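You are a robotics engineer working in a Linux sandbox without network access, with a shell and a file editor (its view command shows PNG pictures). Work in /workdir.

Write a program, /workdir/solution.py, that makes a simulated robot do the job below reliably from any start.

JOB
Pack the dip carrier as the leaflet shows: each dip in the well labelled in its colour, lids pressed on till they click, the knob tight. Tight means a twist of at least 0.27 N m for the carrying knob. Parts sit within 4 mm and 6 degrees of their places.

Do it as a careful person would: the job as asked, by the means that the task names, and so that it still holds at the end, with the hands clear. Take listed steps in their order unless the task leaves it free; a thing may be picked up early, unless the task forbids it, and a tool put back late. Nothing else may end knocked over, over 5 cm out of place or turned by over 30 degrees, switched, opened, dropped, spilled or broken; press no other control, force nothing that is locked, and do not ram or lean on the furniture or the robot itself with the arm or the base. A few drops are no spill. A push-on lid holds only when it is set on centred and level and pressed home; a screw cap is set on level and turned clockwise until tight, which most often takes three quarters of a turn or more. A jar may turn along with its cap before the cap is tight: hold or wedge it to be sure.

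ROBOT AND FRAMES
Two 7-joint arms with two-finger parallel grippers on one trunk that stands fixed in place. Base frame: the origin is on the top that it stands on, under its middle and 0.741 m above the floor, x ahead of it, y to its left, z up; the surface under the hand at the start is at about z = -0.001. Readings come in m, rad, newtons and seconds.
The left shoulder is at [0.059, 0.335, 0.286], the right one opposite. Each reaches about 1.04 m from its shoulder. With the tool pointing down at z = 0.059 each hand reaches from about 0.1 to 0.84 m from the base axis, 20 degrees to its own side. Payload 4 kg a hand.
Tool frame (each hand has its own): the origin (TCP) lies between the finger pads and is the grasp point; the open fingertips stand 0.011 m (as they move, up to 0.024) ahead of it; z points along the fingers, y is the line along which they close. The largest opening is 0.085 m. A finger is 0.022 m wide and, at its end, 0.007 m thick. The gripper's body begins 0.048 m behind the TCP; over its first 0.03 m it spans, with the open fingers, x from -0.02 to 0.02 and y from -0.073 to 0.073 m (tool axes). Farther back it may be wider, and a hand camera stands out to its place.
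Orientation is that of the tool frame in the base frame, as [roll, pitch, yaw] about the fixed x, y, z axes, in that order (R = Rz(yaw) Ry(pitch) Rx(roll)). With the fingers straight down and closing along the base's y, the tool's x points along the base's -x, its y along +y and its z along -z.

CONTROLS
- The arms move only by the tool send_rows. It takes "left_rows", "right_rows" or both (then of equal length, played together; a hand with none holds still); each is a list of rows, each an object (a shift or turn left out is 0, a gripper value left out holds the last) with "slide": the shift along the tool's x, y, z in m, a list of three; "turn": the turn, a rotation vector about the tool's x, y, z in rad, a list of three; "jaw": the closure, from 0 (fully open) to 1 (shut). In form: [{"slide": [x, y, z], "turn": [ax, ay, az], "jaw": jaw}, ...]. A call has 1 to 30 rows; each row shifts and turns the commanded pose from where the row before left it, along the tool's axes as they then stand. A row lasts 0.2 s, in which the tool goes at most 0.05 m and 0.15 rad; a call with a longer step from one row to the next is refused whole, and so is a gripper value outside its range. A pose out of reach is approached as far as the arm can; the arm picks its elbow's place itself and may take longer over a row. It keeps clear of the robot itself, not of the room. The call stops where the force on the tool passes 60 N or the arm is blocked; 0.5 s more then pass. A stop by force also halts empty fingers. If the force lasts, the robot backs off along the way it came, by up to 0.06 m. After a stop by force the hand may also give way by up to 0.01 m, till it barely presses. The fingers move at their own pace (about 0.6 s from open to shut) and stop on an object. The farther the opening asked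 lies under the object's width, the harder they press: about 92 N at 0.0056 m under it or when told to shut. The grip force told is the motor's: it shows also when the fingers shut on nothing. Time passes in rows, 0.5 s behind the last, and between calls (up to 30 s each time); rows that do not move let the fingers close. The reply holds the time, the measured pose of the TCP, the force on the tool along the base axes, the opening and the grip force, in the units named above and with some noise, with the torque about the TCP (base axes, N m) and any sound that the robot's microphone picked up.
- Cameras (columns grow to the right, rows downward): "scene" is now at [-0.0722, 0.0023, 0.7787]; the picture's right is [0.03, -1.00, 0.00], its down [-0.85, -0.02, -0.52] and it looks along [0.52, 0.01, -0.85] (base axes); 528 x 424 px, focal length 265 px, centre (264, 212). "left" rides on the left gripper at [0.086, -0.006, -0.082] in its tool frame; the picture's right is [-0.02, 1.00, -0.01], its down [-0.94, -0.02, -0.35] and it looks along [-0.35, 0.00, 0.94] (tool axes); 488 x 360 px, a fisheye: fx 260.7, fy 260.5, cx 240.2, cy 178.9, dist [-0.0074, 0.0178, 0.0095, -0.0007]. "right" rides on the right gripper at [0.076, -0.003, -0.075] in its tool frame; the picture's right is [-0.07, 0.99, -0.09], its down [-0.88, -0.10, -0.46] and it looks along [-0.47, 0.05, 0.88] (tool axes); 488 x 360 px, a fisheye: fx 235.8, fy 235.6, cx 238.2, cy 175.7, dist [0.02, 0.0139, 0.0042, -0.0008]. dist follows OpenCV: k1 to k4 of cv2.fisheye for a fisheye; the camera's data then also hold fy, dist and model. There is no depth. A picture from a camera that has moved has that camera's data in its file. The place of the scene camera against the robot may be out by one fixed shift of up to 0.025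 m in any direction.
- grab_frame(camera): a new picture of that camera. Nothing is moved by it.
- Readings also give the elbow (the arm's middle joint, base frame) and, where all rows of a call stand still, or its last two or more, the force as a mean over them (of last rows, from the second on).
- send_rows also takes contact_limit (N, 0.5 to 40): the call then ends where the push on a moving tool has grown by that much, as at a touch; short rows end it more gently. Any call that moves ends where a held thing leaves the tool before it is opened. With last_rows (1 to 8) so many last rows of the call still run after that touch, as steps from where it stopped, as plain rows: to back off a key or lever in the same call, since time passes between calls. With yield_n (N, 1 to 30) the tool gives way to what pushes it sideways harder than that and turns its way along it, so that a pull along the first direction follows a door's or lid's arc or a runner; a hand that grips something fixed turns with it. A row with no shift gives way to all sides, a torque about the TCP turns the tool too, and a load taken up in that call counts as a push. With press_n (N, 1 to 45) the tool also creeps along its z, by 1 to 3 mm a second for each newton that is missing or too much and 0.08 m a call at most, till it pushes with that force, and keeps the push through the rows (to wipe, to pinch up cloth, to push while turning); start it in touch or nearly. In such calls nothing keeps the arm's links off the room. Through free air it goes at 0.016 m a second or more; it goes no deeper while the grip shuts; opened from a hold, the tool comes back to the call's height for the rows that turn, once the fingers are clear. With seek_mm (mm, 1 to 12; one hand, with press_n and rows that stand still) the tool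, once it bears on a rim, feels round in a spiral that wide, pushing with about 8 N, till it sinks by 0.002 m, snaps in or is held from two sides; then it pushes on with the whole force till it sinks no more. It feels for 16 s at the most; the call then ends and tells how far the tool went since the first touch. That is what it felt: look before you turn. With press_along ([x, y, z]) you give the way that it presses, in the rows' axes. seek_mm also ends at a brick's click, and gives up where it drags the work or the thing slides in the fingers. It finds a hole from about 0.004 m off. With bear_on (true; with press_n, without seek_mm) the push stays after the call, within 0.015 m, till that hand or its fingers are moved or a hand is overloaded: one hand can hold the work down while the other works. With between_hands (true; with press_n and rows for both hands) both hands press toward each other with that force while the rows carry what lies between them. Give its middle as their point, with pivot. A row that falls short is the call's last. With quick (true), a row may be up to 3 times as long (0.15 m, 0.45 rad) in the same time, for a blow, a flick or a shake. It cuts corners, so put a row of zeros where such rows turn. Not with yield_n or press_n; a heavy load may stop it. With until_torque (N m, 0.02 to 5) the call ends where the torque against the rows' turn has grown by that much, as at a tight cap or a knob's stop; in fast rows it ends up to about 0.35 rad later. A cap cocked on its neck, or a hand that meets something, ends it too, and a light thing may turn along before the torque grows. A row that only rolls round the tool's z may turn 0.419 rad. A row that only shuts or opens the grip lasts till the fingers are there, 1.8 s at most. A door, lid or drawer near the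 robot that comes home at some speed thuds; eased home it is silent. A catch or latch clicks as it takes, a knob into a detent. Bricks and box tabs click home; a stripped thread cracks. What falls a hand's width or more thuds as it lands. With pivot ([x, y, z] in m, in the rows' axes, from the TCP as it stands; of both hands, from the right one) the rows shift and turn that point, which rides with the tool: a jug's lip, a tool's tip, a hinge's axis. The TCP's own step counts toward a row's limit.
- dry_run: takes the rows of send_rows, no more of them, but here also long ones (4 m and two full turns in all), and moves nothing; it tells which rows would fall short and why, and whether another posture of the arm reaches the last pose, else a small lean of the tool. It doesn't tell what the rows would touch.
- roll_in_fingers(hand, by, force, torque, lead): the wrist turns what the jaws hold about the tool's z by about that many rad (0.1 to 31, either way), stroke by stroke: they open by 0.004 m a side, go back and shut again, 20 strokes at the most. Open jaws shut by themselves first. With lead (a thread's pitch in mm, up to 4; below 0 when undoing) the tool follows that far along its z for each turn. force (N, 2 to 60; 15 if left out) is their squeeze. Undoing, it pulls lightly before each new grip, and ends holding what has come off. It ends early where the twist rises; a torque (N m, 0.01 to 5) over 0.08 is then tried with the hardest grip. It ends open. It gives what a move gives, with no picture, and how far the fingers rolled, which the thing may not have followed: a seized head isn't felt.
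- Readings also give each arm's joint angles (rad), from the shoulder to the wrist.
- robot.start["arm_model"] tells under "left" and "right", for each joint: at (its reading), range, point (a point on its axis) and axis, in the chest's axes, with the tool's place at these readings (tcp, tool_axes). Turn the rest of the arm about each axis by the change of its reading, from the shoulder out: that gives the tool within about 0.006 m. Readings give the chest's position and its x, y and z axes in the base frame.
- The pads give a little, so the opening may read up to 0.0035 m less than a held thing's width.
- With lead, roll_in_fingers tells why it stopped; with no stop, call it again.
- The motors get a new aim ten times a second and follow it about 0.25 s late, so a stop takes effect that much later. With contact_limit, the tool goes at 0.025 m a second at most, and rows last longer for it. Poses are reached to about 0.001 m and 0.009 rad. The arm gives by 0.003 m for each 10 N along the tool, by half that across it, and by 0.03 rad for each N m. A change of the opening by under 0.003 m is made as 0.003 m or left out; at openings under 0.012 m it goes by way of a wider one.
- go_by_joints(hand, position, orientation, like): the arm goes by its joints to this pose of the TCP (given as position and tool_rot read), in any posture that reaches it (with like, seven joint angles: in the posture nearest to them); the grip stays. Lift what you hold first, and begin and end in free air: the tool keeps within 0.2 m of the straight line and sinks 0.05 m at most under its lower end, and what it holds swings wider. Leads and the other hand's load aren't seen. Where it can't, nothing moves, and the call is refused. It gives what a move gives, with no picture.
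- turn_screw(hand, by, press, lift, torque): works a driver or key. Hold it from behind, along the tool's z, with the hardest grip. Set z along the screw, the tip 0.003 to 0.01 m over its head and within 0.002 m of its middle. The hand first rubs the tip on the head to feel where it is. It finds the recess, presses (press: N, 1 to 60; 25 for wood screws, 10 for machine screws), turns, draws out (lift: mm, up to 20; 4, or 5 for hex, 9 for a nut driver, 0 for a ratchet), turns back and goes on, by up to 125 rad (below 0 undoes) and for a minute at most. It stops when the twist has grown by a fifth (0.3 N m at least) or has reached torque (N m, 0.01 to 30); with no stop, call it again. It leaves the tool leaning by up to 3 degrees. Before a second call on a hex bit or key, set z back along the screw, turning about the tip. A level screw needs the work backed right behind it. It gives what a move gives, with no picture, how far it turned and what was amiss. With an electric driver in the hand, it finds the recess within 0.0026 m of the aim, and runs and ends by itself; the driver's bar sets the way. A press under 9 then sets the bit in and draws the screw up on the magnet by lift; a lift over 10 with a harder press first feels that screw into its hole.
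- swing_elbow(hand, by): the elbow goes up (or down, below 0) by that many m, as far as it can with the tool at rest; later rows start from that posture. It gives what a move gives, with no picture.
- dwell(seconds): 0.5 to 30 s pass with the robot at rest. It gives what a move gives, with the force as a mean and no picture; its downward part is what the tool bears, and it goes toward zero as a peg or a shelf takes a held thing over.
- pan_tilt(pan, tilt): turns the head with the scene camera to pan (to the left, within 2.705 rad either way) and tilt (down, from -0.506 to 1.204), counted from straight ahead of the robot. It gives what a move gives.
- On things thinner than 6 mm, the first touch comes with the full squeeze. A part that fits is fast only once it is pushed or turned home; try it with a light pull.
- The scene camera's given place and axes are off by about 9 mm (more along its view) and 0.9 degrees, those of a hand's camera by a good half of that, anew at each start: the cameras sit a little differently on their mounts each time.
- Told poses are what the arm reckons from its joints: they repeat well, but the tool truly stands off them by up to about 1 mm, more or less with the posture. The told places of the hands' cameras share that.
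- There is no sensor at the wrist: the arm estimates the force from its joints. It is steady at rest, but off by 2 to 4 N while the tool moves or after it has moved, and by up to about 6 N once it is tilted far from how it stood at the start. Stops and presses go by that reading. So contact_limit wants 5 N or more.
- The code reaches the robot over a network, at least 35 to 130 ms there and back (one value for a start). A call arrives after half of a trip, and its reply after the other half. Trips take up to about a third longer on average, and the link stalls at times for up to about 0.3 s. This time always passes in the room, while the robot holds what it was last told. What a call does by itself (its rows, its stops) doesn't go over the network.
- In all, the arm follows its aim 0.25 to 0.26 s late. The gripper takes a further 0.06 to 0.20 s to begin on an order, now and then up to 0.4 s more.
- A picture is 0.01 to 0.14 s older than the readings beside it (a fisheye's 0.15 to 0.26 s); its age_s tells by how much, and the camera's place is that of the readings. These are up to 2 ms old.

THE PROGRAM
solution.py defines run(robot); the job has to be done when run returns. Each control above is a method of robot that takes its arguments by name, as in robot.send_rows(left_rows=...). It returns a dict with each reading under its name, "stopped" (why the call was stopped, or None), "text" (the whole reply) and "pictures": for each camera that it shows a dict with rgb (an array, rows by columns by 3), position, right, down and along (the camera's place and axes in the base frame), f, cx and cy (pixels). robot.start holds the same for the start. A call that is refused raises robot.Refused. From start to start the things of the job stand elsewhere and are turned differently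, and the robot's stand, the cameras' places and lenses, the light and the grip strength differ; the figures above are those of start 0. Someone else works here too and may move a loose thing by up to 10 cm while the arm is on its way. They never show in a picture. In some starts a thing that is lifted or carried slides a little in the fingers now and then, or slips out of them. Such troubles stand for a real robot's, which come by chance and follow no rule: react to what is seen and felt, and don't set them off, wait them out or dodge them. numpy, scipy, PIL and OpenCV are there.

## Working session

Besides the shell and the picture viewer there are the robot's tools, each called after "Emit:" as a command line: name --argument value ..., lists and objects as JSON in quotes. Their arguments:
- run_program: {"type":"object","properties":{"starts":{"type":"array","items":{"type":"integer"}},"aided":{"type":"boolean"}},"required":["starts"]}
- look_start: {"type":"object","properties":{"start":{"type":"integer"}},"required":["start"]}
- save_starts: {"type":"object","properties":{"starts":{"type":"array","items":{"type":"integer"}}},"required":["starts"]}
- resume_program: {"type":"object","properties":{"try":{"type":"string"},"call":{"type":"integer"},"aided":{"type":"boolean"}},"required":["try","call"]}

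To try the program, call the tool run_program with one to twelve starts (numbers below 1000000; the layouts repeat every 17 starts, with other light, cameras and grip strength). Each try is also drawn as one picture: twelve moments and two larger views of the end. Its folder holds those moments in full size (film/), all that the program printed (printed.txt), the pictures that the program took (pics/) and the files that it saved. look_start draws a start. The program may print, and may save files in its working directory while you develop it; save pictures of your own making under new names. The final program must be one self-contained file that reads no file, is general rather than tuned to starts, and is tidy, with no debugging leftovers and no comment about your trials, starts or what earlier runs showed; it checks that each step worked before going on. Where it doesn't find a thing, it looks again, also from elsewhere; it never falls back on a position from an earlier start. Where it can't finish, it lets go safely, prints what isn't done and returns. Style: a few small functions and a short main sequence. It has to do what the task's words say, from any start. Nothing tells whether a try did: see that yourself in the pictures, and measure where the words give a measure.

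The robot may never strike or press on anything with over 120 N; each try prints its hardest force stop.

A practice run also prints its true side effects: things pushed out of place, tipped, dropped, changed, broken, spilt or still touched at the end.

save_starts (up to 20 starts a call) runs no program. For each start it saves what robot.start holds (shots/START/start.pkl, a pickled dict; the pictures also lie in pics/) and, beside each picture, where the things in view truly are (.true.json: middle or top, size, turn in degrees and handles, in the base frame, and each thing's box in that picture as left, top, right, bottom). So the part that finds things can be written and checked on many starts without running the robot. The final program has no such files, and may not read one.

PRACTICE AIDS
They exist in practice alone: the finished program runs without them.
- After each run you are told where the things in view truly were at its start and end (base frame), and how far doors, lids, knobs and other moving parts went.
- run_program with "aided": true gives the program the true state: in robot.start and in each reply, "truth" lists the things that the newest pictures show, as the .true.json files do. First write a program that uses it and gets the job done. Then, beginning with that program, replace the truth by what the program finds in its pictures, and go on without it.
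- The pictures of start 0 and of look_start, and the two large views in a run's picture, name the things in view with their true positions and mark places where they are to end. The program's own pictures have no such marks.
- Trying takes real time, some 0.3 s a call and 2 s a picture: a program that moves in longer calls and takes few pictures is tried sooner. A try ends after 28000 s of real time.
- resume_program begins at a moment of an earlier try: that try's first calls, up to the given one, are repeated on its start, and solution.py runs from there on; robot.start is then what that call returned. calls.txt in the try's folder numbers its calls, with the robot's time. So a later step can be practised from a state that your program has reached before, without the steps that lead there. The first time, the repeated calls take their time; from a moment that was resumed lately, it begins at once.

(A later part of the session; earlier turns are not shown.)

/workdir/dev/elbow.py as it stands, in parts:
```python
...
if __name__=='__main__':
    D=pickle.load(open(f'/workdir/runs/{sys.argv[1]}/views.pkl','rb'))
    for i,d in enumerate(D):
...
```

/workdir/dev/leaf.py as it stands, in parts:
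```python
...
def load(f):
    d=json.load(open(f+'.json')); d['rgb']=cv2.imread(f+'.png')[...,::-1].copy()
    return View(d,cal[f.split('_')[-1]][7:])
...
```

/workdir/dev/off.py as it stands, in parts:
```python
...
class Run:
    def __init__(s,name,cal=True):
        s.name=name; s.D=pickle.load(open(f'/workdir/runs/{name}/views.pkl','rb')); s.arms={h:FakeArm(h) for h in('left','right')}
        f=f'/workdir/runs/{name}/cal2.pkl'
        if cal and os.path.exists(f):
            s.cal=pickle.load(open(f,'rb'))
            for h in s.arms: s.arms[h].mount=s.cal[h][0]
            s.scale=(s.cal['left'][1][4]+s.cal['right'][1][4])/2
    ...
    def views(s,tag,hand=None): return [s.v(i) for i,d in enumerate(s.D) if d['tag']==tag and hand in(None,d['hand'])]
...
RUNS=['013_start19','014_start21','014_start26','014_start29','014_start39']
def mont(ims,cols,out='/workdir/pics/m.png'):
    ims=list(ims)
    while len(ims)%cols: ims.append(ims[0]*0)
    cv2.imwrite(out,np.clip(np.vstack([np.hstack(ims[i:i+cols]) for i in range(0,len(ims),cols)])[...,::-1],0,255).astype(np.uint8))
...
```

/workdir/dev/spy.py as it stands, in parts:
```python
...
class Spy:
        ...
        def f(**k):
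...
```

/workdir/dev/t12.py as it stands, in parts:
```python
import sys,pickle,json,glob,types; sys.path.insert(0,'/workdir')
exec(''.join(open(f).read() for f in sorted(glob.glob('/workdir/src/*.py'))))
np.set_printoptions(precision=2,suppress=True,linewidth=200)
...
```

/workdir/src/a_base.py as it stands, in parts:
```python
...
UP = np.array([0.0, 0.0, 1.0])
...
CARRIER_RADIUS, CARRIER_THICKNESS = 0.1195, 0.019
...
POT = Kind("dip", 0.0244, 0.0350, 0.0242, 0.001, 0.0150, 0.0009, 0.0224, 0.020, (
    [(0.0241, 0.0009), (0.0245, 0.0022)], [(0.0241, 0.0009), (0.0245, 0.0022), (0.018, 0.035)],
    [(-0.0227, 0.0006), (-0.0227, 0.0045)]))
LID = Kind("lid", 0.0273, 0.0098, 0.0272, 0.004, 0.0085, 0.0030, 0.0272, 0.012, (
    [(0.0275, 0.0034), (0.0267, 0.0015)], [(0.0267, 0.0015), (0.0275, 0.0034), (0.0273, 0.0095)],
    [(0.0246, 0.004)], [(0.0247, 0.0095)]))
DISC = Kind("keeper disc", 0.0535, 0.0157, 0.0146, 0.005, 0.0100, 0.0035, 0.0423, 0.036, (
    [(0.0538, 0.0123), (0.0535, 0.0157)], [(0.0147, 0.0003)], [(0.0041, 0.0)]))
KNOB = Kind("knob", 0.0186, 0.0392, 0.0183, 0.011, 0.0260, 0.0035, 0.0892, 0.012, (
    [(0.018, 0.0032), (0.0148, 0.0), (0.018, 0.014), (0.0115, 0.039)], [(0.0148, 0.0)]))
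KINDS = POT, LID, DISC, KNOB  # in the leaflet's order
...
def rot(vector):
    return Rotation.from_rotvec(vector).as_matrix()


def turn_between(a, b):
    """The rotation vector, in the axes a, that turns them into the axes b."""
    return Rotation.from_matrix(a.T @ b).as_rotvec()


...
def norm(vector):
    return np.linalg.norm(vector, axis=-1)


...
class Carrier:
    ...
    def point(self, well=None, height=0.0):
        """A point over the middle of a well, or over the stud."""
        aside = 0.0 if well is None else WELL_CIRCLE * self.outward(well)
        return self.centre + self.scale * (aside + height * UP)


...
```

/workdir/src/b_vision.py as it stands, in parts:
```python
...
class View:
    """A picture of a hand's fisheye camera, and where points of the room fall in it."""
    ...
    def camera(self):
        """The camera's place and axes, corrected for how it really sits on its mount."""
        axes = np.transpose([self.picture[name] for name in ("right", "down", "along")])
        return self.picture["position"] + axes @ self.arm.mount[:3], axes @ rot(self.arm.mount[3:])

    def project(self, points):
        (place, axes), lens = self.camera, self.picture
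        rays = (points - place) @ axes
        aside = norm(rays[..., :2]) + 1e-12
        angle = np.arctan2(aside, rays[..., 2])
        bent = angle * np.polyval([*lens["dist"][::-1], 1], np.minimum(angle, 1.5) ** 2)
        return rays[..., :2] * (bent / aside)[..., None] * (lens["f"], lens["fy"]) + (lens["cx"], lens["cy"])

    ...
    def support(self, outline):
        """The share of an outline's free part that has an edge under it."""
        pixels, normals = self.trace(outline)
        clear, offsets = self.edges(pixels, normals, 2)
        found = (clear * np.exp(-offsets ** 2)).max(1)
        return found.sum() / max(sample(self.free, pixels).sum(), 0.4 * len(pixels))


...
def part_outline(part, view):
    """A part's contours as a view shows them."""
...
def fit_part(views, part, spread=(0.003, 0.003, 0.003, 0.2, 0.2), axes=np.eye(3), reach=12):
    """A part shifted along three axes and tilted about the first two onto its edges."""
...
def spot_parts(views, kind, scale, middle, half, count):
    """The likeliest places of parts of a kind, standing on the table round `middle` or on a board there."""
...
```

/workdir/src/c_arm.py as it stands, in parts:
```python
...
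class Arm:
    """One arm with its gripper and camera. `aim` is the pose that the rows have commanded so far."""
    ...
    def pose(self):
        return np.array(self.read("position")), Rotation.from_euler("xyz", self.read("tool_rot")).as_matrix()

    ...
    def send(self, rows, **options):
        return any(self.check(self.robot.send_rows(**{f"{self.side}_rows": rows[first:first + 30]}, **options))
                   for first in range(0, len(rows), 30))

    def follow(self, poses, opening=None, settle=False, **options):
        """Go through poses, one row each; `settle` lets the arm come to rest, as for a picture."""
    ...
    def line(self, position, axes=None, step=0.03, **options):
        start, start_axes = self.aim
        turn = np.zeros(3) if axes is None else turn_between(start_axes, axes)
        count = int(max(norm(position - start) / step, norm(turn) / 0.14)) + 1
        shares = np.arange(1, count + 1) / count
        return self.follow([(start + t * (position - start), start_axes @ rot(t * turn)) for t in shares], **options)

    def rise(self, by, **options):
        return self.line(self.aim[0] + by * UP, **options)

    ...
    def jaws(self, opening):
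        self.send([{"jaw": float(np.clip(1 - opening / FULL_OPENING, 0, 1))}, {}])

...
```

```bash
cd /workdir; for s in 19 21 29; do echo == $s; grep -v "^     \(grip\|pressed\|stroke\|inhand\|seated True\)" runs/019_start$s/printed.txt | grep -v "^cal" | cut -c1-250; done; echo; sed -n 3,4p runs/019_start30/printed.txt; grep -n "^\[\|Looking\|   \[" runs/019_start30/printed.txt | cut -c1-200 | head -16
```

```text
== 19
survey v20 [ 0.2863 -0.2545] [('lid', (214, -252, 17), 0.89, 0.7), ('lid', (287, -231, 17), 0.88, 0.3), ('lid', (329, -166, 17), 0.88, 0.8), ('lid', (212, -179, 16), 0.86, 0.5), ('lid', (302, -372, 17), 0.77, 1.9), ('lid', (172, -359, 13), 0.63, 12.0
survey v24 [0.2277 0.3025] [('dip', (182, 236, 41), 0.74, 1.1), ('dip', (177, 362, 42), 0.71, 0.4), ('dip', (267, 232, 41), 0.7, 0.4), ('dip', (154, 281, 42), 0.68, 0.7), ('dip', (240, 307, 42), 0.68, 1.7), ('dip', (388, 386, 42), 0.34, 3.5), ('kee',
[182 c102 v26] dip well 2 left [0.3882 0.3853 0.042 ] tilt 0.0 lean 0.0 cost 0.6 curry d err [ 1.2 -0.7 -3. ] tilt 0
[217 c126 v31] dip well 5 left [0.268  0.2328 0.0435] tilt 0.0 lean -0.1 cost 1.1 chili d err [-0.  -0.2 -1.6] tilt 0
[255 c152 v36] dip well 4 left [0.2416 0.3078 0.0451] tilt 0.0 lean -0.3 cost 2.5 garlic  err [ 1.6 -0.2  0.1] tilt 0
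[301 c184 v41] dip well 0 left [0.1826 0.2357 0.0445] tilt 0.0 lean -0.4 cost 3.3 mustard err [ 0.6 -1.3 -0.6] tilt 0
[345 c216 v46] dip well 3 left [0.1542 0.2805 0.0447] tilt 0.0 lean -0.6 cost 4.5 barbecu err [ 0.2 -1.5 -0.4] tilt 0
[387 c243 v51] dip well 1 left [0.1783 0.362  0.0441] tilt 0.0 lean -0.5 cost 4.9 herb di err [ 0.3  0.  -1. ] tilt 0
[439 c275 v56] lid well 5 right [ 0.3293 -0.167   0.0173] tilt 0.0 lean 0.0 cost 0.6 dip lid err [0.3 1.  0. ] tilt 0
[482 c307 v61] lid well 4 right [ 0.2874 -0.2321  0.0172] tilt 0.0 lean -0.1 cost 1.7 dip lid err [ 0.4 -0.1 -0.1] tilt 0
   [507 s call 328] ['stopped in row 3 (right hand): the held thing left the tool; the commanded pose is now the measured one'] ['<genexpr>', 'send', 'follow', '_w', 'line', 'back_off']
[522 c338 v66] lid well 3 right [ 0.3022 -0.3724  0.0175] tilt 0.0 lean -0.1 cost 1.3 dip lid err [ 0.2 -0.4  0.2] tilt 0
   [552 s call 361] ['stopped in row 4 (right hand): the held thing left the tool; the commanded pose is now the measured one'] ['<genexpr>', 'send', 'follow', '_w', 'line', 'back_off']
[572 c372 v71] lid well 0 right [ 0.2128 -0.1792  0.017 ] tilt 0.0 lean -0.2 cost 1.6 dip lid err [-0.2  0.8 -0.3] tilt 0
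[621 c407 v76] lid well 2 right [ 0.2147 -0.253   0.0175] tilt 0.0 lean -0.3 cost 2.7 dip lid err [0.7 0.  0.2] tilt 0
[667 c440 v81] lid well 1 right [ 0.1727 -0.359   0.0147] tilt 11.2 lean -0.7 cost 6.2 dip lid err [0.7 0.4 0.5] tilt 13
[740 c486 v86] keeper disc well None left [0.3635 0.2561 0.022 ] tilt 0.0 lean 0.0 cost 2.1 keeper  err [ 0.5 -0.9 -1.5] tilt 0
[785 c515 v91] knob well None right [ 0.3753 -0.2567  0.0492] tilt 0.0 lean 0.0 cost 0.0 carryin err [ 0.3  0.3 -0.2] tilt 0
[827 c543 v96] knob well None left [0.2627 0.0257 0.1145] tilt 0.0 lean 0.0 cost 0.1 carryin err [-0.3 -1.3 -1.9] tilt 0
The carrier is packed and its knob is tight.
cpu 43 elbow aside/back/j3 [0.3778 0.1153 1.204 ] resets 24
== 21
survey v20 [ 0.4025 -0.2463] [('lid', (375, -298, 11), 0.86, 0.8), ('lid', (370, -198, 11), 0.84, 0.9), ('lid', (505, -313, 11), 0.82, 0.3), ('lid', (286, -280, 10), 0.64, 1.3), ('lid', (397, -385, 6), 0.53, 11.5), ('lid', (292, -363, 10), 0.5, 1.2),
survey v24 [0.3635 0.3123] [('dip', (411, 356, 38), 0.84, 0.7), ('dip', (345, 438, 27), 0.68, 1.7), ('dip', (362, 212, 38), 0.67, 1.8), ('dip', (229, 318, 38), 0.65, 1.5), ('dip', (253, 210, 37), 0.55, 1.4), ('dip', (231, 419, 32), 0.51, 19.5), ('kee
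[181 c97 v26] dip well 4 left [0.3625 0.2126 0.0379] tilt 0.0 lean 0.0 cost 0.0 herb di err [-0.5 -0.4  0.7] tilt 0
[217 c121 v31] dip well 5 left [0.345  0.4379 0.0283] tilt 0.0 lean 0.0 cost 0.0 curry d err [ 0.  -1.1  0. ] tilt 0
[253 c145 v36] dip well 1 left [0.4113 0.3559 0.0389] tilt 0.0 lean 0.0 cost 0.0 garlic  err [-0.7 -0.1  1.6] tilt 0
[286 c168 v41] dip well 2 left [0.2528 0.2111 0.0379] tilt 0.0 lean -0.1 cost 1.2 chili d err [-0.2  0.1  0.6] tilt 0
[324 c193 v46] dip well 0 left [0.2321 0.4187 0.033 ] tilt 18.9 lean -0.1 cost 2.3 barbecu err [ 0.  -0.2  0.8] tilt 19
[372 c222 v51] dip well 3 left [0.2298 0.3181 0.0388] tilt 0.0 lean -0.3 cost 3.3 mustard err [-0.2  0.1  1.5] tilt 0
[426 c253 v56] lid well 5 right [ 0.5057 -0.3135  0.0115] tilt 0.0 lean -0.1 cost 0.9 dip lid err [-0.3 -0.5  0.4] tilt 0
[467 c283 v61] lid well 4 right [ 0.371  -0.199   0.0121] tilt 0.0 lean 0.1 cost 1.0 dip lid err [ 0. -0.  1.] tilt 0
Looking again, since the lid is not where it was.
carrier Carrier(centre=array([0.3843, 0.0324, 0.0115]), yaw=np.float64(0.231748081027528), scale=np.float64(1.0428171651920037))
survey v72 [ 0.3749 -0.2986] [('lid', (429, -266, 11), 0.86, 0.3), ('lid', (286, -280, 10), 0.63, 1.0), ('lid', (292, -362, 10), 0.57, 1.2), ('lid', (396, -384, 5), 0.56, 6.5), ('kno', (454, -204, 40), 0.73, 0.6)]
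[538 c331 v74] lid well 3 right [ 0.4302 -0.2665  0.012 ] tilt 0.0 lean 0.1 cost 1.0 dip lid err [ 0.2 -0.5  0.9] tilt 0
[584 c364 v79] lid well 0 right [ 0.397  -0.3858  0.0082] tilt 11.1 lean -0.1 cost 1.4 dip lid err [-0.2  0.1  1.2] tilt 12
[637 c399 v84] lid well 2 right [ 0.2871 -0.2806  0.0113] tilt 0.0 lean -0.1 cost 1.3 dip lid err [ 0.1 -0.6  0.2] tilt 0
[690 c437 v90] lid well 1 right [ 0.2931 -0.3632  0.0116] tilt 0.0 lean -0.1 cost 1.4 dip lid err [ 0.1 -1.2  0.5] tilt 0
[752 c474 v95] keeper disc well None left [0.4538 0.2663 0.0177] tilt 0.0 lean 0.0 cost 0.1 keeper  err [-1.2  0.3  0.5] tilt 0
[803 c506 v100] knob well None right [ 0.4547 -0.2044  0.0407] tilt 0.0 lean 0.0 cost 0.0 carryin err [-0.3 -0.4 -0.7] tilt 0
[854 c537 v105] knob well None left [0.384  0.032  0.1053] tilt 0.0 lean 0.0 cost 0.1 carryin err [ 0.  -0.  -0.2] tilt 0
The carrier is packed and its knob is tight.
cpu 49 elbow aside/back/j3 [0.4725 0.0224 1.312 ] resets 22
== 29
survey v22 [ 0.3822 -0.0488] [('lid', (482, -149, 19), 0.83, 0.4), ('lid', (390, 16, 20), 0.81, 1.4), ('lid', (339, -159, 19), 0.68, 1.8), ('lid', (275, -37, 19), 0.6, 0.2), ('lid', (274, -129, 18), 0.57, 2.4), ('lid', (285, 47, 18), 0.47, 1.4), ('kn
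survey v26 [0.4018 0.5108] [('dip', (416, 529, 47), 0.71, 1.9), ('dip', (398, 421, 46), 0.69, 1.3), ('dip', (412, 603, 46), 0.63, 0.4), ('dip', (324, 532, 45), 0.61, 1.7), ('dip', (542, 568, 47), 0.59, 0.6), ('dip', (317, 415, 45), 0.49, 1.4), ('kee'
Looking again, since parts have been moved.
carrier Carrier(centre=array([0.3936, 0.2277, 0.0182]), yaw=np.float64(0.4458406660402201), scale=np.float64(1.043662537307052))
survey v33 [0.2858 0.3512] [('dip', (412, 603, 46), 0.63, 0.4), ('dip', (542, 568, 47), 0.59, 0.6), ('kee', (533, 451, 26), 0.78, 0.7), ('dip', (317, 415, 46), 0.75, 0.7), ('dip', (416, 529, 47), 0.68, 0.8), ('dip', (398, 420, 47), 0.63, 0.3), ('dip'
survey v37 [0.2858 0.3512] [('lid', (482, -149, 19), 0.83, 0.4), ('lid', (390, 16, 20), 0.81, 1.4), ('lid', (339, -159, 19), 0.68, 1.8), ('lid', (275, -37, 19), 0.6, 0.2), ('lid', (274, -129, 18), 0.57, 2.4), ('lid', (285, 47, 18), 0.47, 1.4), ('kno'
[220 c125 v39] dip well 5 left [0.3172 0.4155 0.0454] tilt 0.0 lean 0.0 cost 0.0 garlic  err [0.2 0.5 0.1] tilt 0
[251 c148 v44] dip well 3 left [0.3985 0.421  0.0455] tilt 0.0 lean 0.0 cost 0.0 curry d err [0.5 0.  0.2] tilt 0
[287 c176 v49] dip well 1 left [0.4165 0.53   0.047 ] tilt 0.0 lean 0.0 cost 0.1 mustard err [0.5 1.  1.7] tilt 0
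[324 c205 v54] dip well 2 left [0.543  0.5698 0.0456] tilt 0.0 lean 0.0 cost 0.3 herb di err [1.  0.8 0.4] tilt 0
[363 c234 v59] dip well 0 left [0.3242 0.5326 0.0456] tilt 0.0 lean 0.0 cost 0.6 chili d err [0.2 0.6 0.3] tilt 0
[400 c262 v64] dip well 4 left [0.4122 0.6033 0.0452] tilt 0.0 lean 0.0 cost 0.6 barbecu err [ 0.2  0.3 -0.1] tilt 0
[432 c285 v69] lid well 4 left [0.3907 0.0162 0.0198] tilt 0.0 lean -0.1 cost 0.9 dip lid err [0.7 0.2 0.7] tilt 0
[471 c314 v74] lid well 3 left [ 0.2765 -0.0376  0.0205] tilt 0.0 lean 0.1 cost 0.9 dip lid err [0.5 0.4 1.4] tilt 0
[523 c348 v79] lid well 5 right [ 0.4826 -0.1496  0.0201] tilt 0.0 lean 0.1 cost 0.9 dip lid err [-0.4  0.4  0.9] tilt 0
[568 c381 v84] lid well 2 right [ 0.2748 -0.1295  0.021 ] tilt 0.0 lean 0.0 cost 1.0 dip lid err [-0.2  0.5  1.9] tilt 0
[616 c416 v89] lid well 0 right [ 0.3394 -0.1593  0.0202] tilt 0.0 lean 0.1 cost 2.0 dip lid err [ 0.4 -0.3  1.1] tilt 0
[669 c453 v94] lid well 1 right [0.2854 0.0475 0.0207] tilt 0.0 lean 0.1 cost 2.5 dip lid err [-0.6  0.5  1.6] tilt 0
[733 c494 v99] keeper disc well None left [0.534  0.4519 0.0259] tilt 0.0 lean 0.0 cost 2.6 keeper  err [ 0.  -0.1  0.7] tilt 0
[767 c518 v104] knob well None left [ 0.4822 -0.0846  0.0498] tilt 0.0 lean 0.0 cost 0.0 carryin err [0.2 0.4 0.4] tilt 0
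[799 c542 v109] knob well None left [0.3954 0.2296 0.109 ] tilt 0.0 lean 0.0 cost 0.0 carryin err [ 0.4  0.6 -1.4] tilt 0
The carrier is packed and its knob is tight.
cpu 53 elbow aside/back/j3 [0.6459 0.     1.285 ] resets 11

survey v20 [ 0.6094 -0.3161] [('lid', (621, -325, 14), 0.85, 1.2), ('lid', (526, -367, 14), 0.79, 1.3), ('lid', (741, -207, 4), 0.74, 2.5), ('lid', (545, -226, 14), 0.72, 1.5), ('lid', (737, -380, 3), 0.57, 2.7), ('lid', (429, -186, 10), 0.36, 14.9), ('kno', (604, -176, 45), 0.77, 0.4)]
survey v24 [0.2346 0.1001] [('dip', (224, 157, 42), 0.79, 0.3), ('dip', (194, -26, 41), 0.7, 1.7), ('dip', (106, 48, 41), 0.7, 0.6), ('dip', (281, 2, 41), 0.67, 1.6), ('dip', (57, 110, 31), 0.66, 1.3), ('dip', (273, 218, 42), 0.66, 0.7), ('kee', (326, 111, 20), 0.84, 0.5)]
5:[149 c84 v26] dip well 5 right [ 0.1942 -0.0272  0.0406] tilt 0.0 lean 0.0 cost 0.0 chili d err [-0.8  0.8 -0.2] tilt 0
9:[186 c113 v31] dip well 3 right [0.282  0.0024 0.0409] tilt 0.0 lean 0.0 cost 0.0 barbecu err [-0.   1.4  0.1] tilt 0
13:[228 c140 v36] dip well 0 left [0.273  0.2175 0.0432] tilt 0.0 lean -0.1 cost 0.9 mustard err [-1.  -0.5  2.4] tilt 0
17:[270 c167 v41] dip well 1 left [0.1067 0.0486 0.0416] tilt 0.0 lean -0.1 cost 1.1 herb di err [-1.3  0.6  0.8] tilt 0
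21:[310 c196 v46] dip well 4 left [0.2245 0.1559 0.0432] tilt 0.0 lean -0.1 cost 1.2 garlic  err [-0.5 -0.1  2.4] tilt 0
25:[353 c223 v51] dip well 2 left [0.0581 0.11   0.0328] tilt 0.0 lean -0.7 cost 5.4 curry d err [-0.9  0.   2. ] tilt 0
29:[410 c259 v56] lid well 4 right [ 0.5261 -0.3667  0.0146] tilt 0.0 lean 0.1 cost 1.0 dip lid err [0.1 1.3 0.4] tilt 0
33:[440 c281 v61] lid well 5 right [ 0.6218 -0.3259  0.0146] tilt 0.0 lean -0.1 cost 1.1 dip lid err [0.8 1.1 0.4] tilt 0
37:[472 c304 v66] lid well 0 right [ 0.7361 -0.38    0.0046] tilt 0.0 lean 0.0 cost 1.4 dip lid err [0.1 2.  1.3] tilt 0
38:Looking again, since the fingers closed on no lid.
41:[531 c351 v74] lid well 0 right [ 0.5452 -0.227   0.0143] tilt 0.0 lean 0.0 cost 1.3 dip lid err [ 0.2  1.  -0. ] tilt 0
45:[562 c374 v79] lid well 3 right [ 0.7383 -0.3771  0.0051] tilt 0.0 lean 0.1 cost 1.2 dip lid err [0.3 1.9 1.8] tilt 0
48:Looking again, since the lid is not seen on its seat.
51:Looking again, since parts have been moved.
54:[641 c427 v96] lid well 3 right [ 0.7396 -0.3756  0.0053] tilt 0.0 lean 0.1 cost 1.2 dip lid err [0.6 1.4 2. ] tilt 0
57:Looking again, since the lid is not seen on its seat.
```

View /workdir/runs/019_start30/film.png

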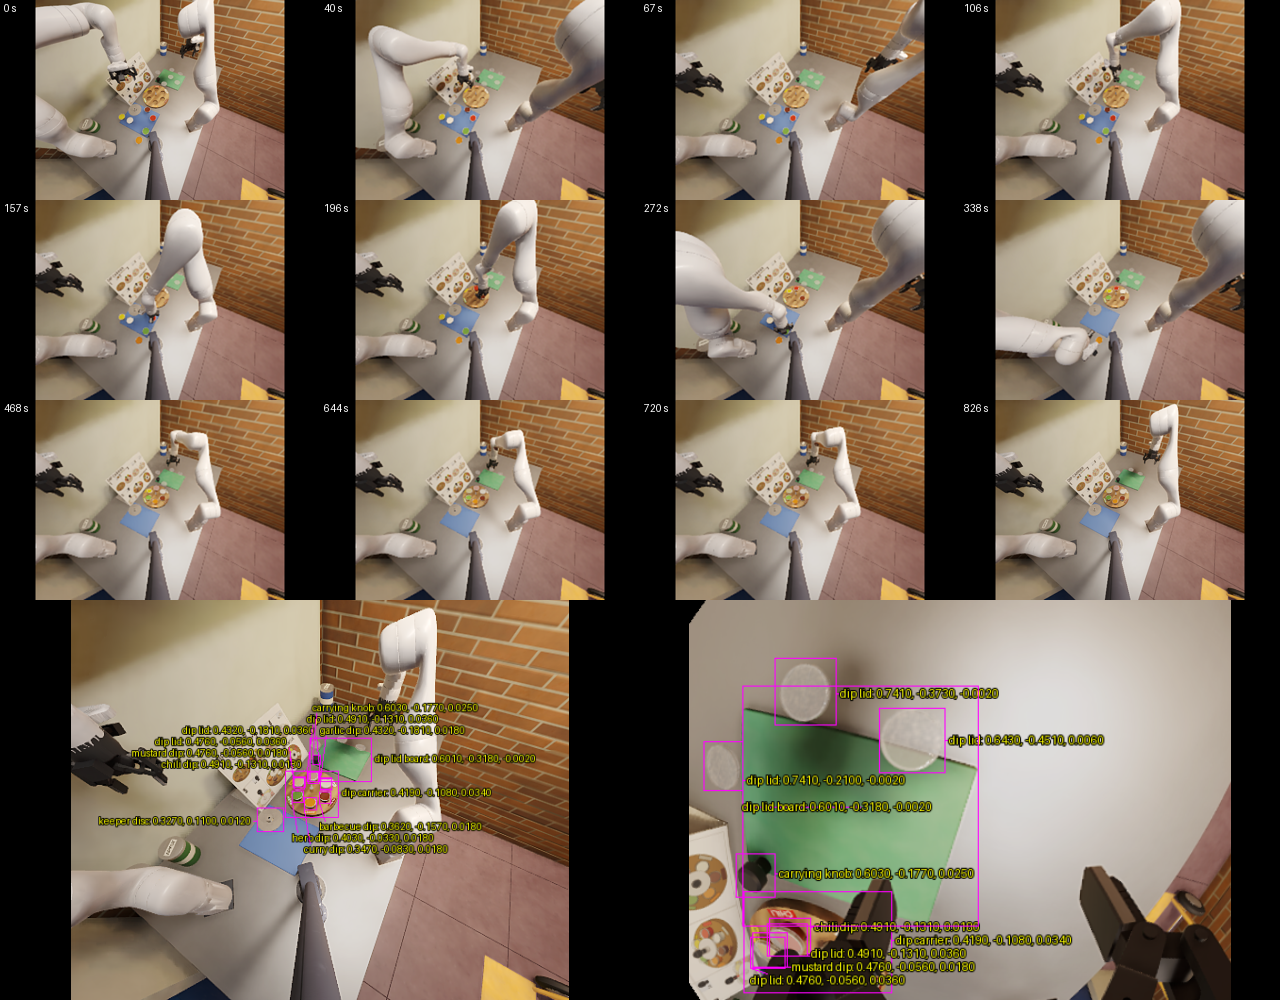

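```bash
cd /workdir; cat > dev/off2.py <<'E'
"""offline harness for spy runs"""
import pickle,sys,time,os,types,glob
exec(''.join(open(f).read() for f in sorted(glob.glob('/workdir/src/*.py'))))
np.set_printoptions(precision=4, suppress=True, linewidth=220)
NAME={POT:' dip',LID:'dip lid',DISC:'disc',KNOB:'knob'}
class FakeArm:
    def __init__(s,d): s.side=d['hand']; s.mount=d['mount']; s.pose=(d['p'],d['R']); s.w=d['width']
    def read(s,n): return s.w
class Run:
    def __init__(s,name): s.name=name; s.D=pickle.load(open(glob.glob(f'/workdir/runs/{name}')[0]+'/views.pkl','rb'))
    def v(s,i): d=s.D[i]; v=View(d,FakeArm(d)); v.d=d; v.i=i; v.carrier=d['carrier'] and Carrier(**d['carrier']); return v
    def groups(s,tag,n):
        I=[i for i,d in enumerate(s.D) if d['tag'].startswith(tag)]
        return [[s.v(i) for i in I[k:k+n]] for k in range(0,len(I)-n+1,n)]
def truths(V,kind):
    T=[]
    for v in V[::-1]:
        for t in v.d['truth'] or []:
            if t['name'].endswith(NAME[kind]) and all(norm(np.subtract(t['centre'],u['centre']))>0.01 for u in T): T.append(t)
    return T
def err(p,V):
    c=p.top-p.axis*p.kind.height*p.scale/2; T=truths(V,p.kind)
    return min((c-t['centre'] for t in T),key=norm) if T else np.ones(3)
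def mont(ims,cols,out='/workdir/pics/m.png'):
    ims=list(ims)
    while len(ims)%cols: ims.append(ims[0]*0)
    cv2.imwrite(out,np.clip(np.vstack([np.hstack(ims[i:i+cols]) for i in range(0,len(ims),cols)])[...,::-1],0,255).astype(np.uint8))
def crop(v,pt,half=60,sc=3,px=(),text=''):
    c=v.project(np.array(pt,float)); M=np.array([[sc,0,(half-c[0])*sc],[0,sc,(half-c[1])*sc]],float); n=int(2*half*sc)
    im=cv2.warpAffine(v.d['rgb'],M,(n,n),flags=cv2.INTER_CUBIC)
    for P,col in zip(px,[(255,0,255),(0,255,255),(255,255,0)]):
        for u in ((P-c+half)*sc).round().astype(int):
            if 0<=u.min() and u.max()<n-1: im[u[1]:u[1]+2,u[0]:u[0]+2]=col
    cv2.putText(im,text,(3,12),0,0.4,(255,255,0),1)
    return im
E
cat > dev/t13.py <<'E'
exec(open('/workdir/dev/off2.py').read())
out=[]
for name in sys.argv[2:]:
    R=Run(name)
    for tag,n in(('survey',4),('inspect',2)):
        for V in R.groups(tag,n):
            C=V[0].carrier; tab=C.point(None,-CARRIER_THICKNESS)[2]
            mid=np.mean([v.d['p']+v.d['R']@((0.02,0,0.2) if n==4 else (0.04,0,0.09)) for v in V],0); mid[2]=tab; half=0.3 if n==4 else 0.12
            for kind in KINDS:
                P=[fit_part(V,g) for g in spot_parts(V,kind,C.scale,mid,half,(6 if kind in(POT,LID) else 1)+int(50*half))]
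                for r,p in enumerate(P):
                    sup=[[v.support(part_outline(p,v)[:,48*c:48*c+48]) for c in range(len(kind.contours))] for v in V]
                    out.append(dict(run=name,tag=tag,i=V[0].i,kind=kind.name,rank=r,top=p.top,axis=p.axis,support=p.support,sup=np.array(sup),err=norm(err(p,V)),lift=p.top[2]-tab-kind.height*C.scale,dc=norm((p.top-C.centre)[:2])/C.scale,dm=norm((p.top-mid)[:2]),
                      near=min([(norm((p.top-t['centre'])[:2]),k.name) for k in KINDS for t in truths(V,k)])))
pickle.dump(out,open(sys.argv[1],'wb'))
E
(python3 dev/t13.py /tmp/c1.pkl 019_start19 019_start21 & python3 dev/t13.py /tmp/c2.pkl 019_start30 019_start29; wait)
cat > dev/t14.py <<'E'
import pickle,numpy as np,glob
np.set_printoptions(precision=2, suppress=True, linewidth=220)
O=sum((pickle.load(open(f,'rb')) for f in glob.glob('/tmp/c?.pkl')),[])
for tag in('survey','inspect'):
  for k in('dip','lid','keeper disc','knob'):
    S=[o for o in O if o['tag']==tag and o['kind']==k]; T=[o for o in S if o['err']<0.006 and o['dc']>0.12]; F=[o for o in S if o['err']>=0.006]
    print(tag,k,'true n',len(T),np.sort([o['support'] for o in T])[:8],'maxrank',max(o['rank'] for o in T))
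    for o in sorted(F,key=lambda o:-o['support'])[:6]:
        if o['support']>0.3: print('    F',o['run'],o['i'],'s %.2f err %.0f lift %.0f tilt %.0f dc %.0f dm %.0f near %.0f %s'%(o['support'],o['err']*1e3,o['lift']*1e3,np.degrees(np.arccos(o['axis'][2])),o['dc']*1e3,o['dm']*1e3,o['near'][0]*1e3,o['near'][1]),o['sup'].mean(0))
E
python3 dev/t14.py
```

```text
survey dip true n 33 [0.34 0.35 0.49 0.52 0.55 0.59 0.59 0.61] maxrank 5
    F 019_start30 83 s 0.53 err 8 lift -2 tilt 12 dc 68 dm 73 near 3 dip [0.5  0.46 0.18]
    F 019_start21 68 s 0.49 err 239 lift -11 tilt 18 dc 288 dm 60 near 5 lid [0.45 0.47 0.16]
    F 019_start30 16 s 0.48 err 471 lift -10 tilt 21 dc 283 dm 21 near 5 lid [0.42 0.49 0.27]
    F 019_start30 100 s 0.47 err 7 lift 11 tilt 10 dc 69 dm 148 near 5 dip [0.42 0.45 0.24]
    F 019_start30 125 s 0.47 err 6 lift -1 tilt 11 dc 68 dm 75 near 4 dip [0.43 0.39 0.19]
    F 019_start19 16 s 0.47 err 466 lift -14 tilt 15 dc 235 dm 27 near 5 lid [0.45 0.47 0.38]
survey lid true n 44 [0.12 0.12 0.28 0.34 0.42 0.44 0.44 0.47] maxrank 18
    F 019_start30 20 s 0.44 err 183 lift 10 tilt 13 dc 65 dm 286 near 176 knob [0.33 0.21 0.11 0.2 ]
    F 019_start30 100 s 0.44 err 76 lift 21 tilt 17 dc 67 dm 5 near 6 dip [0.41 0.36 0.27 0.21]
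    F 019_start30 83 s 0.44 err 17 lift 21 tilt 2 dc 75 dm 156 near 5 dip [0.36 0.34 0.25 0.24]
    F 019_start30 125 s 0.43 err 16 lift 21 tilt 9 dc 69 dm 76 near 4 dip [0.4  0.32 0.2  0.21]
    F 019_start29 22 s 0.43 err 573 lift 15 tilt 8 dc 357 dm 157 near 6 dip [0.36 0.32 0.3  0.35]
    F 019_start30 100 s 0.42 err 17 lift 21 tilt 9 dc 68 dm 74 near 4 dip [0.4  0.33 0.22 0.19]
survey keeper disc true n 9 [0.66 0.71 0.73 0.76 0.76 0.77 0.77 0.81] maxrank 0
    F 019_start30 20 s 0.40 err 359 lift 8 tilt 7 dc 537 dm 300 near 224 dip [0.3  0.05 0.06]
    F 019_start30 100 s 0.39 err 251 lift 5 tilt 5 dc 225 dm 316 near 167 dip [0.3  0.03 0.01]
    F 019_start19 20 s 0.37 err 448 lift 2 tilt 6 dc 243 dm 381 near 277 lid [0.28 0.06 0.02]
    F 019_start19 16 s 0.35 err 448 lift 6 tilt 10 dc 245 dm 386 near 281 lid [0.26 0.09 0.11]
    F 019_start30 90 s 0.32 err 549 lift 5 tilt 9 dc 342 dm 335 near 30 lid [0.29 0.11 0.11]
survey knob true n 10 [0.53 0.53 0.62 0.64 0.71 0.71 0.73 0.73] maxrank 0
    F 019_start29 33 s 0.59 err 652 lift 13 tilt 8 dc 352 dm 332 near 5 dip [0.44 0.1 ]
    F 019_start29 29 s 0.51 err 652 lift 14 tilt 10 dc 352 dm 332 near 5 dip [0.38 0.1 ]
    F 019_start29 33 s 0.44 err 618 lift 8 tilt 14 dc 294 dm 226 near 6 dip [0.33 0.28]
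    F 019_start30 20 s 0.43 err 369 lift 10 tilt 18 dc 167 dm 108 near 9 dip [0.39 0.3 ]
    F 019_start29 22 s 0.41 err 684 lift 18 tilt 18 dc 356 dm 89 near 4 dip [0.37 0.31]
    F 019_start30 125 s 0.41 err 247 lift 14 tilt 7 dc 64 dm 122 near 7 dip [0.38 0.26]
inspect dip true n 53 [0.35 0.35 0.5  0.58 0.58 0.59 0.6  0.61] maxrank 3
    F 019_start19 69 s 0.77 err 196 lift -1 tilt 2 dc 247 dm 97 near 15 lid [0.77 0.56 0.55]
    F 019_start19 69 s 0.77 err 131 lift -2 tilt 1 dc 188 dm 40 near 8 lid [0.77 0.66 0.43]
    F 019_start30 59 s 0.52 err 243 lift 1 tilt 1 dc 285 dm 14 near 7 lid [0.52 0.52 0.28]
    F 019_start30 54 s 0.52 err 215 lift 2 tilt 2 dc 270 dm 13 near 7 lid [0.52 0.54 0.27]
    F 019_start19 54 s 0.52 err 125 lift 2 tilt 1 dc 179 dm 18 near 10 lid [0.52 0.43 0.31]
    F 019_start29 67 s 0.51 err 146 lift 4 tilt 2 dc 210 dm 13 near 7 lid [0.51 0.5  0.23]
inspect lid true n 65 [0.31 0.35 0.37 0.38 0.39 0.39 0.4  0.44] maxrank 5
    F 019_start21 44 s 0.52 err 627 lift 4 tilt 15 dc 395 dm 66 near 10 dip [0.52 0.52 0.41 0.39]
    F 019_start30 24 s 0.52 err 350 lift 22 tilt 21 dc 164 dm 97 near 3 dip [0.52 0.52 0.35 0.29]
    F 019_start29 107 s 0.48 err 46 lift 7 tilt 3 dc 35 dm 35 near 36 dip [0.48 0.44 0.17 0.14]
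    F 019_start19 39 s 0.47 err 486 lift 13 tilt 9 dc 275 dm 116 near 21 dip [0.47 0.44 0.35 0.23]
    F 019_start29 26 s 0.46 err 398 lift 13 tilt 14 dc 192 dm 94 near 9 dip [0.46 0.28 0.37 0.32]
    F 019_start19 49 s 0.45 err 552 lift 11 tilt 10 dc 326 dm 59 near 9 dip [0.45 0.49 0.29 0.33]
inspect keeper disc true n 13 [0.23 0.74 0.77 0.79 0.8  0.81 0.83 0.83] maxrank 0
inspect knob true n 11 [0.6  0.63 0.64 0.66 0.67 0.67 0.69 0.71] maxrank 0
    F 019_start21 24 s 0.43 err 426 lift 10 tilt 25 dc 166 dm 17 near 10 dip [0.43 0.33]
    F 019_start19 49 s 0.42 err 647 lift 17 tilt 2 dc 317 dm 47 near 5 dip [0.42 0.24]
    F 019_start21 44 s 0.41 err 659 lift 14 tilt 9 dc 396 dm 48 near 10 dip [0.41 0.3 ]
    F 019_start19 69 s 0.41 err 176 lift 14 tilt 15 dc 189 dm 39 near 9 lid [0.41 0.3 ]
    F 019_start30 39 s 0.40 err 606 lift 11 tilt 12 dc 385 dm 75 near 6 dip [0.4  0.32]
    F 019_start21 24 s 0.40 err 333 lift 12 tilt 6 dc 91 dm 108 near 99 dip [0.4  0.22]
```

```bash
cd /workdir; cat > dev/t15.py <<'E'
exec(open('/workdir/dev/off2.py').read())
for name in sys.argv[1:]:
    R=Run(name); print(name,[(V[0].i,int(norm((V[0].camera[0]-V[1].camera[0]))*1e3)) for V in R.groups('inspect',2)])
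    for V in R.groups('survey',4)[:2]: print('  ',[tuple((v.camera[0]*1e3).astype(int).tolist()) for v in V])
O=sum((pickle.load(open(f,'rb')) for f in glob.glob('/tmp/c?.pkl')),[])
ims=[]
for o in O:
    if o['err']<0.006 and o['dc']>0.12 and o['support']<0.4 and not any(u['run']==o['run'] and u['i']==o['i'] and u['kind']==o['kind'] and norm(u['top']-o['top'])<.02 and u['support']>o['support'] for u in O):
        print(o['run'],o['tag'],o['i'],o['kind'],'%.2f'%o['support'],'dm %.2f'%o['dm'],o['top'],o['sup'][:,0].round(2))
R=Run('019_start19'); mont([R.D[i]['rgb'] for i in(69,70,20,21,22,23)],3)
E
python3 dev/t15.py 019_start19 019_start21 019_start30 019_start29
```

```text
019_start19 [(24, 133), (29, 122), (34, 40), (39, 40), (44, 77), (49, 68), (54, 137), (59, 130), (64, 114), (69, 3), (74, 47), (79, 119), (84, 134), (89, 137), (94, 129), (97, 130)]
   [(378, -156, 280), (182, -166, 281), (204, -362, 281), (396, -330, 281)]
   [(313, 377, 278), (269, 432, 242), (159, 236, 278), (325, 248, 278)]
019_start21 [(24, 132), (29, 134), (34, 133), (39, 122), (44, 30), (49, 81), (54, 130), (59, 133), (64, 134), (72, 129), (77, 134), (82, 36), (88, 92), (93, 130), (98, 130), (103, 129), (106, 129)]
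   [(493, -161, 283), (338, -177, 283), (345, -317, 283), (504, -323, 282)]
   [(453, 400, 277), (292, 369, 278), (296, 211, 278), (465, 237, 277)]
019_start30 [(24, 136), (29, 131), (34, 126), (39, 121), (44, 132), (49, 179), (54, 130), (59, 130), (64, 124), (72, 130), (77, 124), (87, 131), (94, 124), (104, 130), (111, 125), (119, 124), (129, 130)]
   [(634, -198, 287), (520, -306, 286), (624, -425, 286), (738, -319, 287)]
   [(230, 187, 285), (111, 121, 285), (235, 9, 286), (352, 112, 286)]
019_start29 [(26, 127), (37, 128), (42, 130), (47, 128), (52, 127), (57, 130), (62, 126), (67, 127), (72, 127), (77, 127), (82, 130), (87, 130), (92, 127), (97, 128), (102, 128), (107, 130), (110, 129)]
   [(472, 31, 279), (314, 39, 279), (311, -117, 278), (468, -126, 279)]
   [(491, 588, 281), (335, 598, 281), (331, 430, 281), (488, 431, 281)]
019_start30 survey 16 lid 0.34 dm 0.14 [ 0.6448 -0.4509  0.0089] [0.24 0.4  0.39 0.23]
019_start30 survey 83 lid 0.28 dm 0.40 [ 0.6409 -0.447   0.013 ] [0.   0.38 0.47 0.  ]
019_start30 survey 100 lid 0.12 dm 0.41 [ 0.6465 -0.4536  0.0123] [0.   0.   0.35 0.  ]
019_start30 survey 125 lid 0.12 dm 0.41 [ 0.6473 -0.4529  0.0132] [0.   0.37 0.   0.  ]
019_start30 inspect 34 keeper disc 0.23 dm 0.12 [0.3251 0.1096 0.0162] [0.18 0.29]
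019_start30 inspect 59 lid 0.37 dm 0.13 [ 0.6451 -0.4512  0.0119] [0.36 0.37]
019_start30 inspect 64 lid 0.39 dm 0.11 [ 0.6451 -0.4509  0.0122] [0.34 0.44]
019_start30 inspect 77 lid 0.38 dm 0.12 [ 0.645  -0.4511  0.0117] [0.37 0.38]
019_start30 inspect 94 lid 0.35 dm 0.12 [ 0.6445 -0.4508  0.0114] [0.28 0.42]
019_start30 inspect 119 lid 0.40 dm 0.12 [ 0.6449 -0.4505  0.0117] [0.37 0.42]
019_start29 survey 33 dip 0.35 dm 0.34 [0.5443 0.5724 0.0423] [0.43 0.   0.   0.61]
019_start29 inspect 26 dip 0.35 dm 0.16 [0.4163 0.5295 0.0457] [0.   0.69]
019_start29 inspect 37 dip 0.35 dm 0.16 [0.4166 0.53   0.0451] [0.   0.71]
019_start19 survey 20 dip 0.34 dm 0.18 [0.3883 0.386  0.0425] [0.73 0.   0.   0.28]
019_start21 inspect 54 lid 0.31 dm 0.12 [ 0.3963 -0.3864  0.0065] [0.27 0.36]
019_start21 inspect 72 lid 0.39 dm 0.12 [ 0.3976 -0.3863  0.0075] [0.43 0.36]
```

View /workdir/pics/m.png

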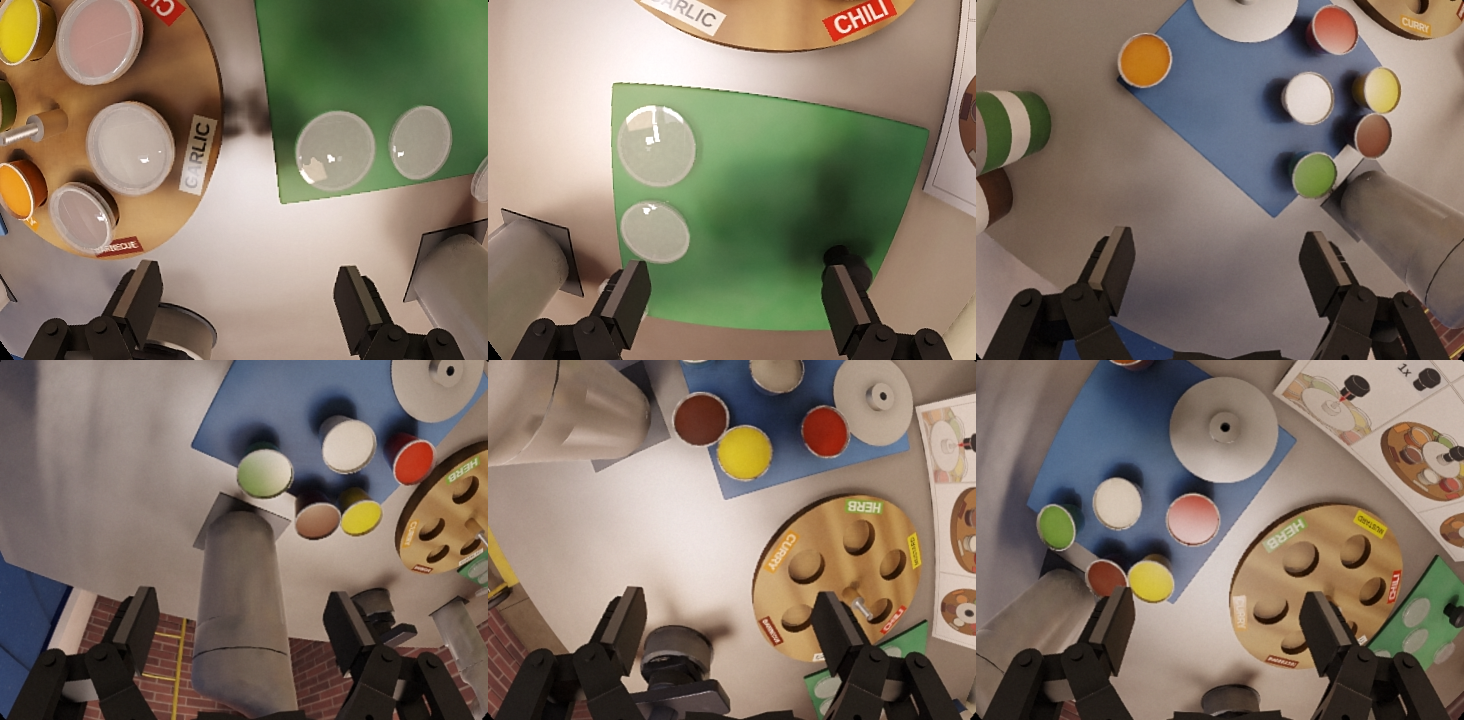

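```bash
cd /workdir; cat > dev/t14.py <<'E'
import pickle,numpy as np,glob,itertools
np.set_printoptions(precision=2, suppress=True, linewidth=220)
O=sum((pickle.load(open(f,'rb')) for f in glob.glob('/tmp/c?.pkl')),[])
O=[o for o in O if (o['run'],o['i']) not in [('019_start19',69),('019_start19',34),('019_start19',39),('019_start21',44),('019_start21',82)]]
def agg(s):
    s=np.sort(s)[-3:]; return s.sum()/max(2,(s>0).sum())
for nm,f in(('rim',lambda o:agg(o['sup'][:,0])),('all',lambda o:agg(o['sup'].mean(1)))):
  for o in O: o['s']=f(o)
  K=[]
  for _,g in itertools.groupby(O,key=lambda o:(o['run'],o['i'])):
    kept=[]
    for o in sorted(g,key=lambda o:-o['s']):
        if o['dc']<0.11 and o['lift']<0.016: continue
        if o['lift']<-0.005: continue
        by=[k for k in kept if np.linalg.norm((o['top']-k['top'])[:2])<0.03]
        if not by: kept.append(o)
        elif o['err']<0.006 and by[0]['err']>0.006: print('LOST',o['run'],o['i'],o['kind'],round(o['s'],2),'to',by[0]['kind'],round(by[0]['s'],2),round(by[0]['err'],3),round(o['dc'],3))
    K+=kept
  for tag in('survey','inspect'):
   for k in('dip','lid','keeper disc','knob'):
    S=[o for o in K if o['tag']==tag and o['kind']==k]; T=[o for o in S if o['err']<0.006 and o['dc']>0.12 and o['dm']<0.25]; F=[o for o in S if o['err']>=0.006 and o['dc']>0.11]
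    print(nm,tag,k.ljust(11),'T',np.sort([o['s'] for o in T])[:7],'F',-np.sort([-o['s'] for o in F])[:7])
E
python3 dev/t14.py
```

```text
LOST 019_start29 33 dip 0.52 to knob 0.59 0.652 0.36
LOST 019_start19 20 dip 0.51 to lid 0.56 0.559 0.349
rim survey dip         T [0.49 0.52 0.55 0.59 0.59 0.61 0.61] F [0.39 0.39 0.38 0.35 0.33 0.32 0.3 ]
rim survey lid         T [0.34 0.42 0.44 0.44 0.47 0.5  0.51] F [0.56 0.36 0.33 0.33 0.32 0.32 0.32]
rim survey keeper disc T [0.77 0.77 0.81 0.84] F [0.53 0.4  0.39 0.37 0.37 0.31 0.28]
rim survey knob        T [0.53 0.53 0.62 0.64 0.71 0.71 0.73] F [0.59 0.51 0.51 0.49 0.27 0.23 0.23]
rim inspect dip         T [0.35 0.35 0.5  0.58 0.58 0.59 0.6 ] F [0.45 0.44 0.42 0.41 0.4  0.38 0.38]
rim inspect lid         T [0.31 0.35 0.37 0.38 0.39 0.39 0.4 ] F [0.36 0.34 0.34 0.34 0.3  0.28 0.28]
rim inspect keeper disc T [0.23 0.74 0.77 0.79 0.8  0.81 0.83] F [0.27 0.27 0.26 0.26 0.26 0.25 0.25]
rim inspect knob        T [0.6  0.63 0.64 0.66 0.67 0.67 0.69] F [0.36 0.34 0.3  0.29 0.26 0.25 0.25]
LOST 019_start29 33 dip 0.33 to knob 0.36 0.652 0.36
all survey dip         T [0.47 0.48 0.5  0.54 0.54 0.56 0.57] F [0.44 0.33 0.26 0.25 0.25 0.24 0.24]
all survey lid         T [0.3  0.31 0.33 0.34 0.34 0.37 0.37] F [0.29 0.28 0.28 0.26 0.25 0.24 0.24]
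all survey keeper disc T [0.59 0.61 0.61 0.73] F [0.31 0.22 0.21 0.2  0.19 0.19 0.18]
all survey knob        T [0.47 0.47 0.47 0.51 0.52 0.63 0.67] F [0.45 0.36 0.35 0.27 0.26 0.26 0.26]
all inspect dip         T [0.3  0.31 0.45 0.52 0.54 0.58 0.58] F [0.41 0.32 0.29 0.28 0.28 0.28 0.26]
all inspect lid         T [0.27 0.27 0.31 0.31 0.32 0.33 0.33] F [0.3  0.27 0.26 0.25 0.24 0.24 0.23]
all inspect keeper disc T [0.08 0.54 0.55 0.59 0.63 0.63 0.67] F [0.23 0.22 0.21 0.21 0.2  0.19 0.19]
all inspect knob        T [0.59 0.59 0.63 0.65 0.67 0.68 0.69] F [0.32 0.31 0.3  0.29 0.28 0.26 0.25]
```

```bash
cd /workdir; tail -16 runs/019_start21/calls.txt; tail -12 runs/019_start19/calls.txt | head -6; cat > dev/x_tight.py <<'E'

np.set_printoptions(precision=3, suppress=True, linewidth=200)
def run(robot):
    arm=Arm(robot,'left'); start,axes=arm.aim; print(start,arm.read('grip_width'))
    def rd(): arm.send([{},{},{}]); return '%.3f:%.2f'%(turn_between(axes,arm.pose[1])[2],arm.read('ft_torque')[2])
    print('open',rd(),rd(),rd())
    for rep,lim in enumerate((0.6,0.6,0.9)):
        arm.jaws(0); u=arm.read('force')[2]; print('shut',rd(),arm.read('force'))
        for _ in range(2): arm.rise(-(28-arm.read('force')[2]+u)/2600,step=0.003)
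        print('pressed',rd(),arm.read('force')); t0=arm.read('ft_torque')[2]; p=arm.aim[0]; out=[]
        for i in range(1,40):
            arm.follow([(p,axes@rot(0.015*i*UP))]); out.append(rd())
            if arm.read('ft_torque')[2]-t0>lim: break
        print('up  ',*out); out=[]
        for j in range(i-1,i-6,-1): arm.follow([(p,axes@rot(0.015*j*UP))]); out.append(rd()) if 1 else 0; 
        print('down',*out)
        arm.line(start,step=0.005); arm.jaws(0.05); print('open',rd()); arm.line(start,axes); print('back',rd(),arm.heard)
E
sed -i 's/range(i-1,i-6,-1)/range(i-1,i-3,-1)/' dev/x_tight.py
cat src/a_base.py src/b_vision.py src/c_arm.py dev/x_tight.py > solution.py
```

```text
636 1107.8 s send_rows
637 1109.2 s send_rows
638 1110.6 s send_rows
639 1111.4 s send_rows
640 1115.0 s send_rows
641 1115.8 s send_rows
642 1117.5 s send_rows
643 1118.7 s send_rows
644 1119.7 s send_rows
645 1121.3 s send_rows
646 1124.1 s send_rows
647 1126.5 s send_rows
648 1126.6 s grab_frame
649 1128.3 s send_rows
650 1128.4 s grab_frame
651 1130.7 s send_rows
632 1052.6 s send_rows
633 1053.4 s send_rows
634 1055.2 s send_rows
635 1056.1 s send_rows
636 1057.0 s send_rows
637 1058.6 s send_rows
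```

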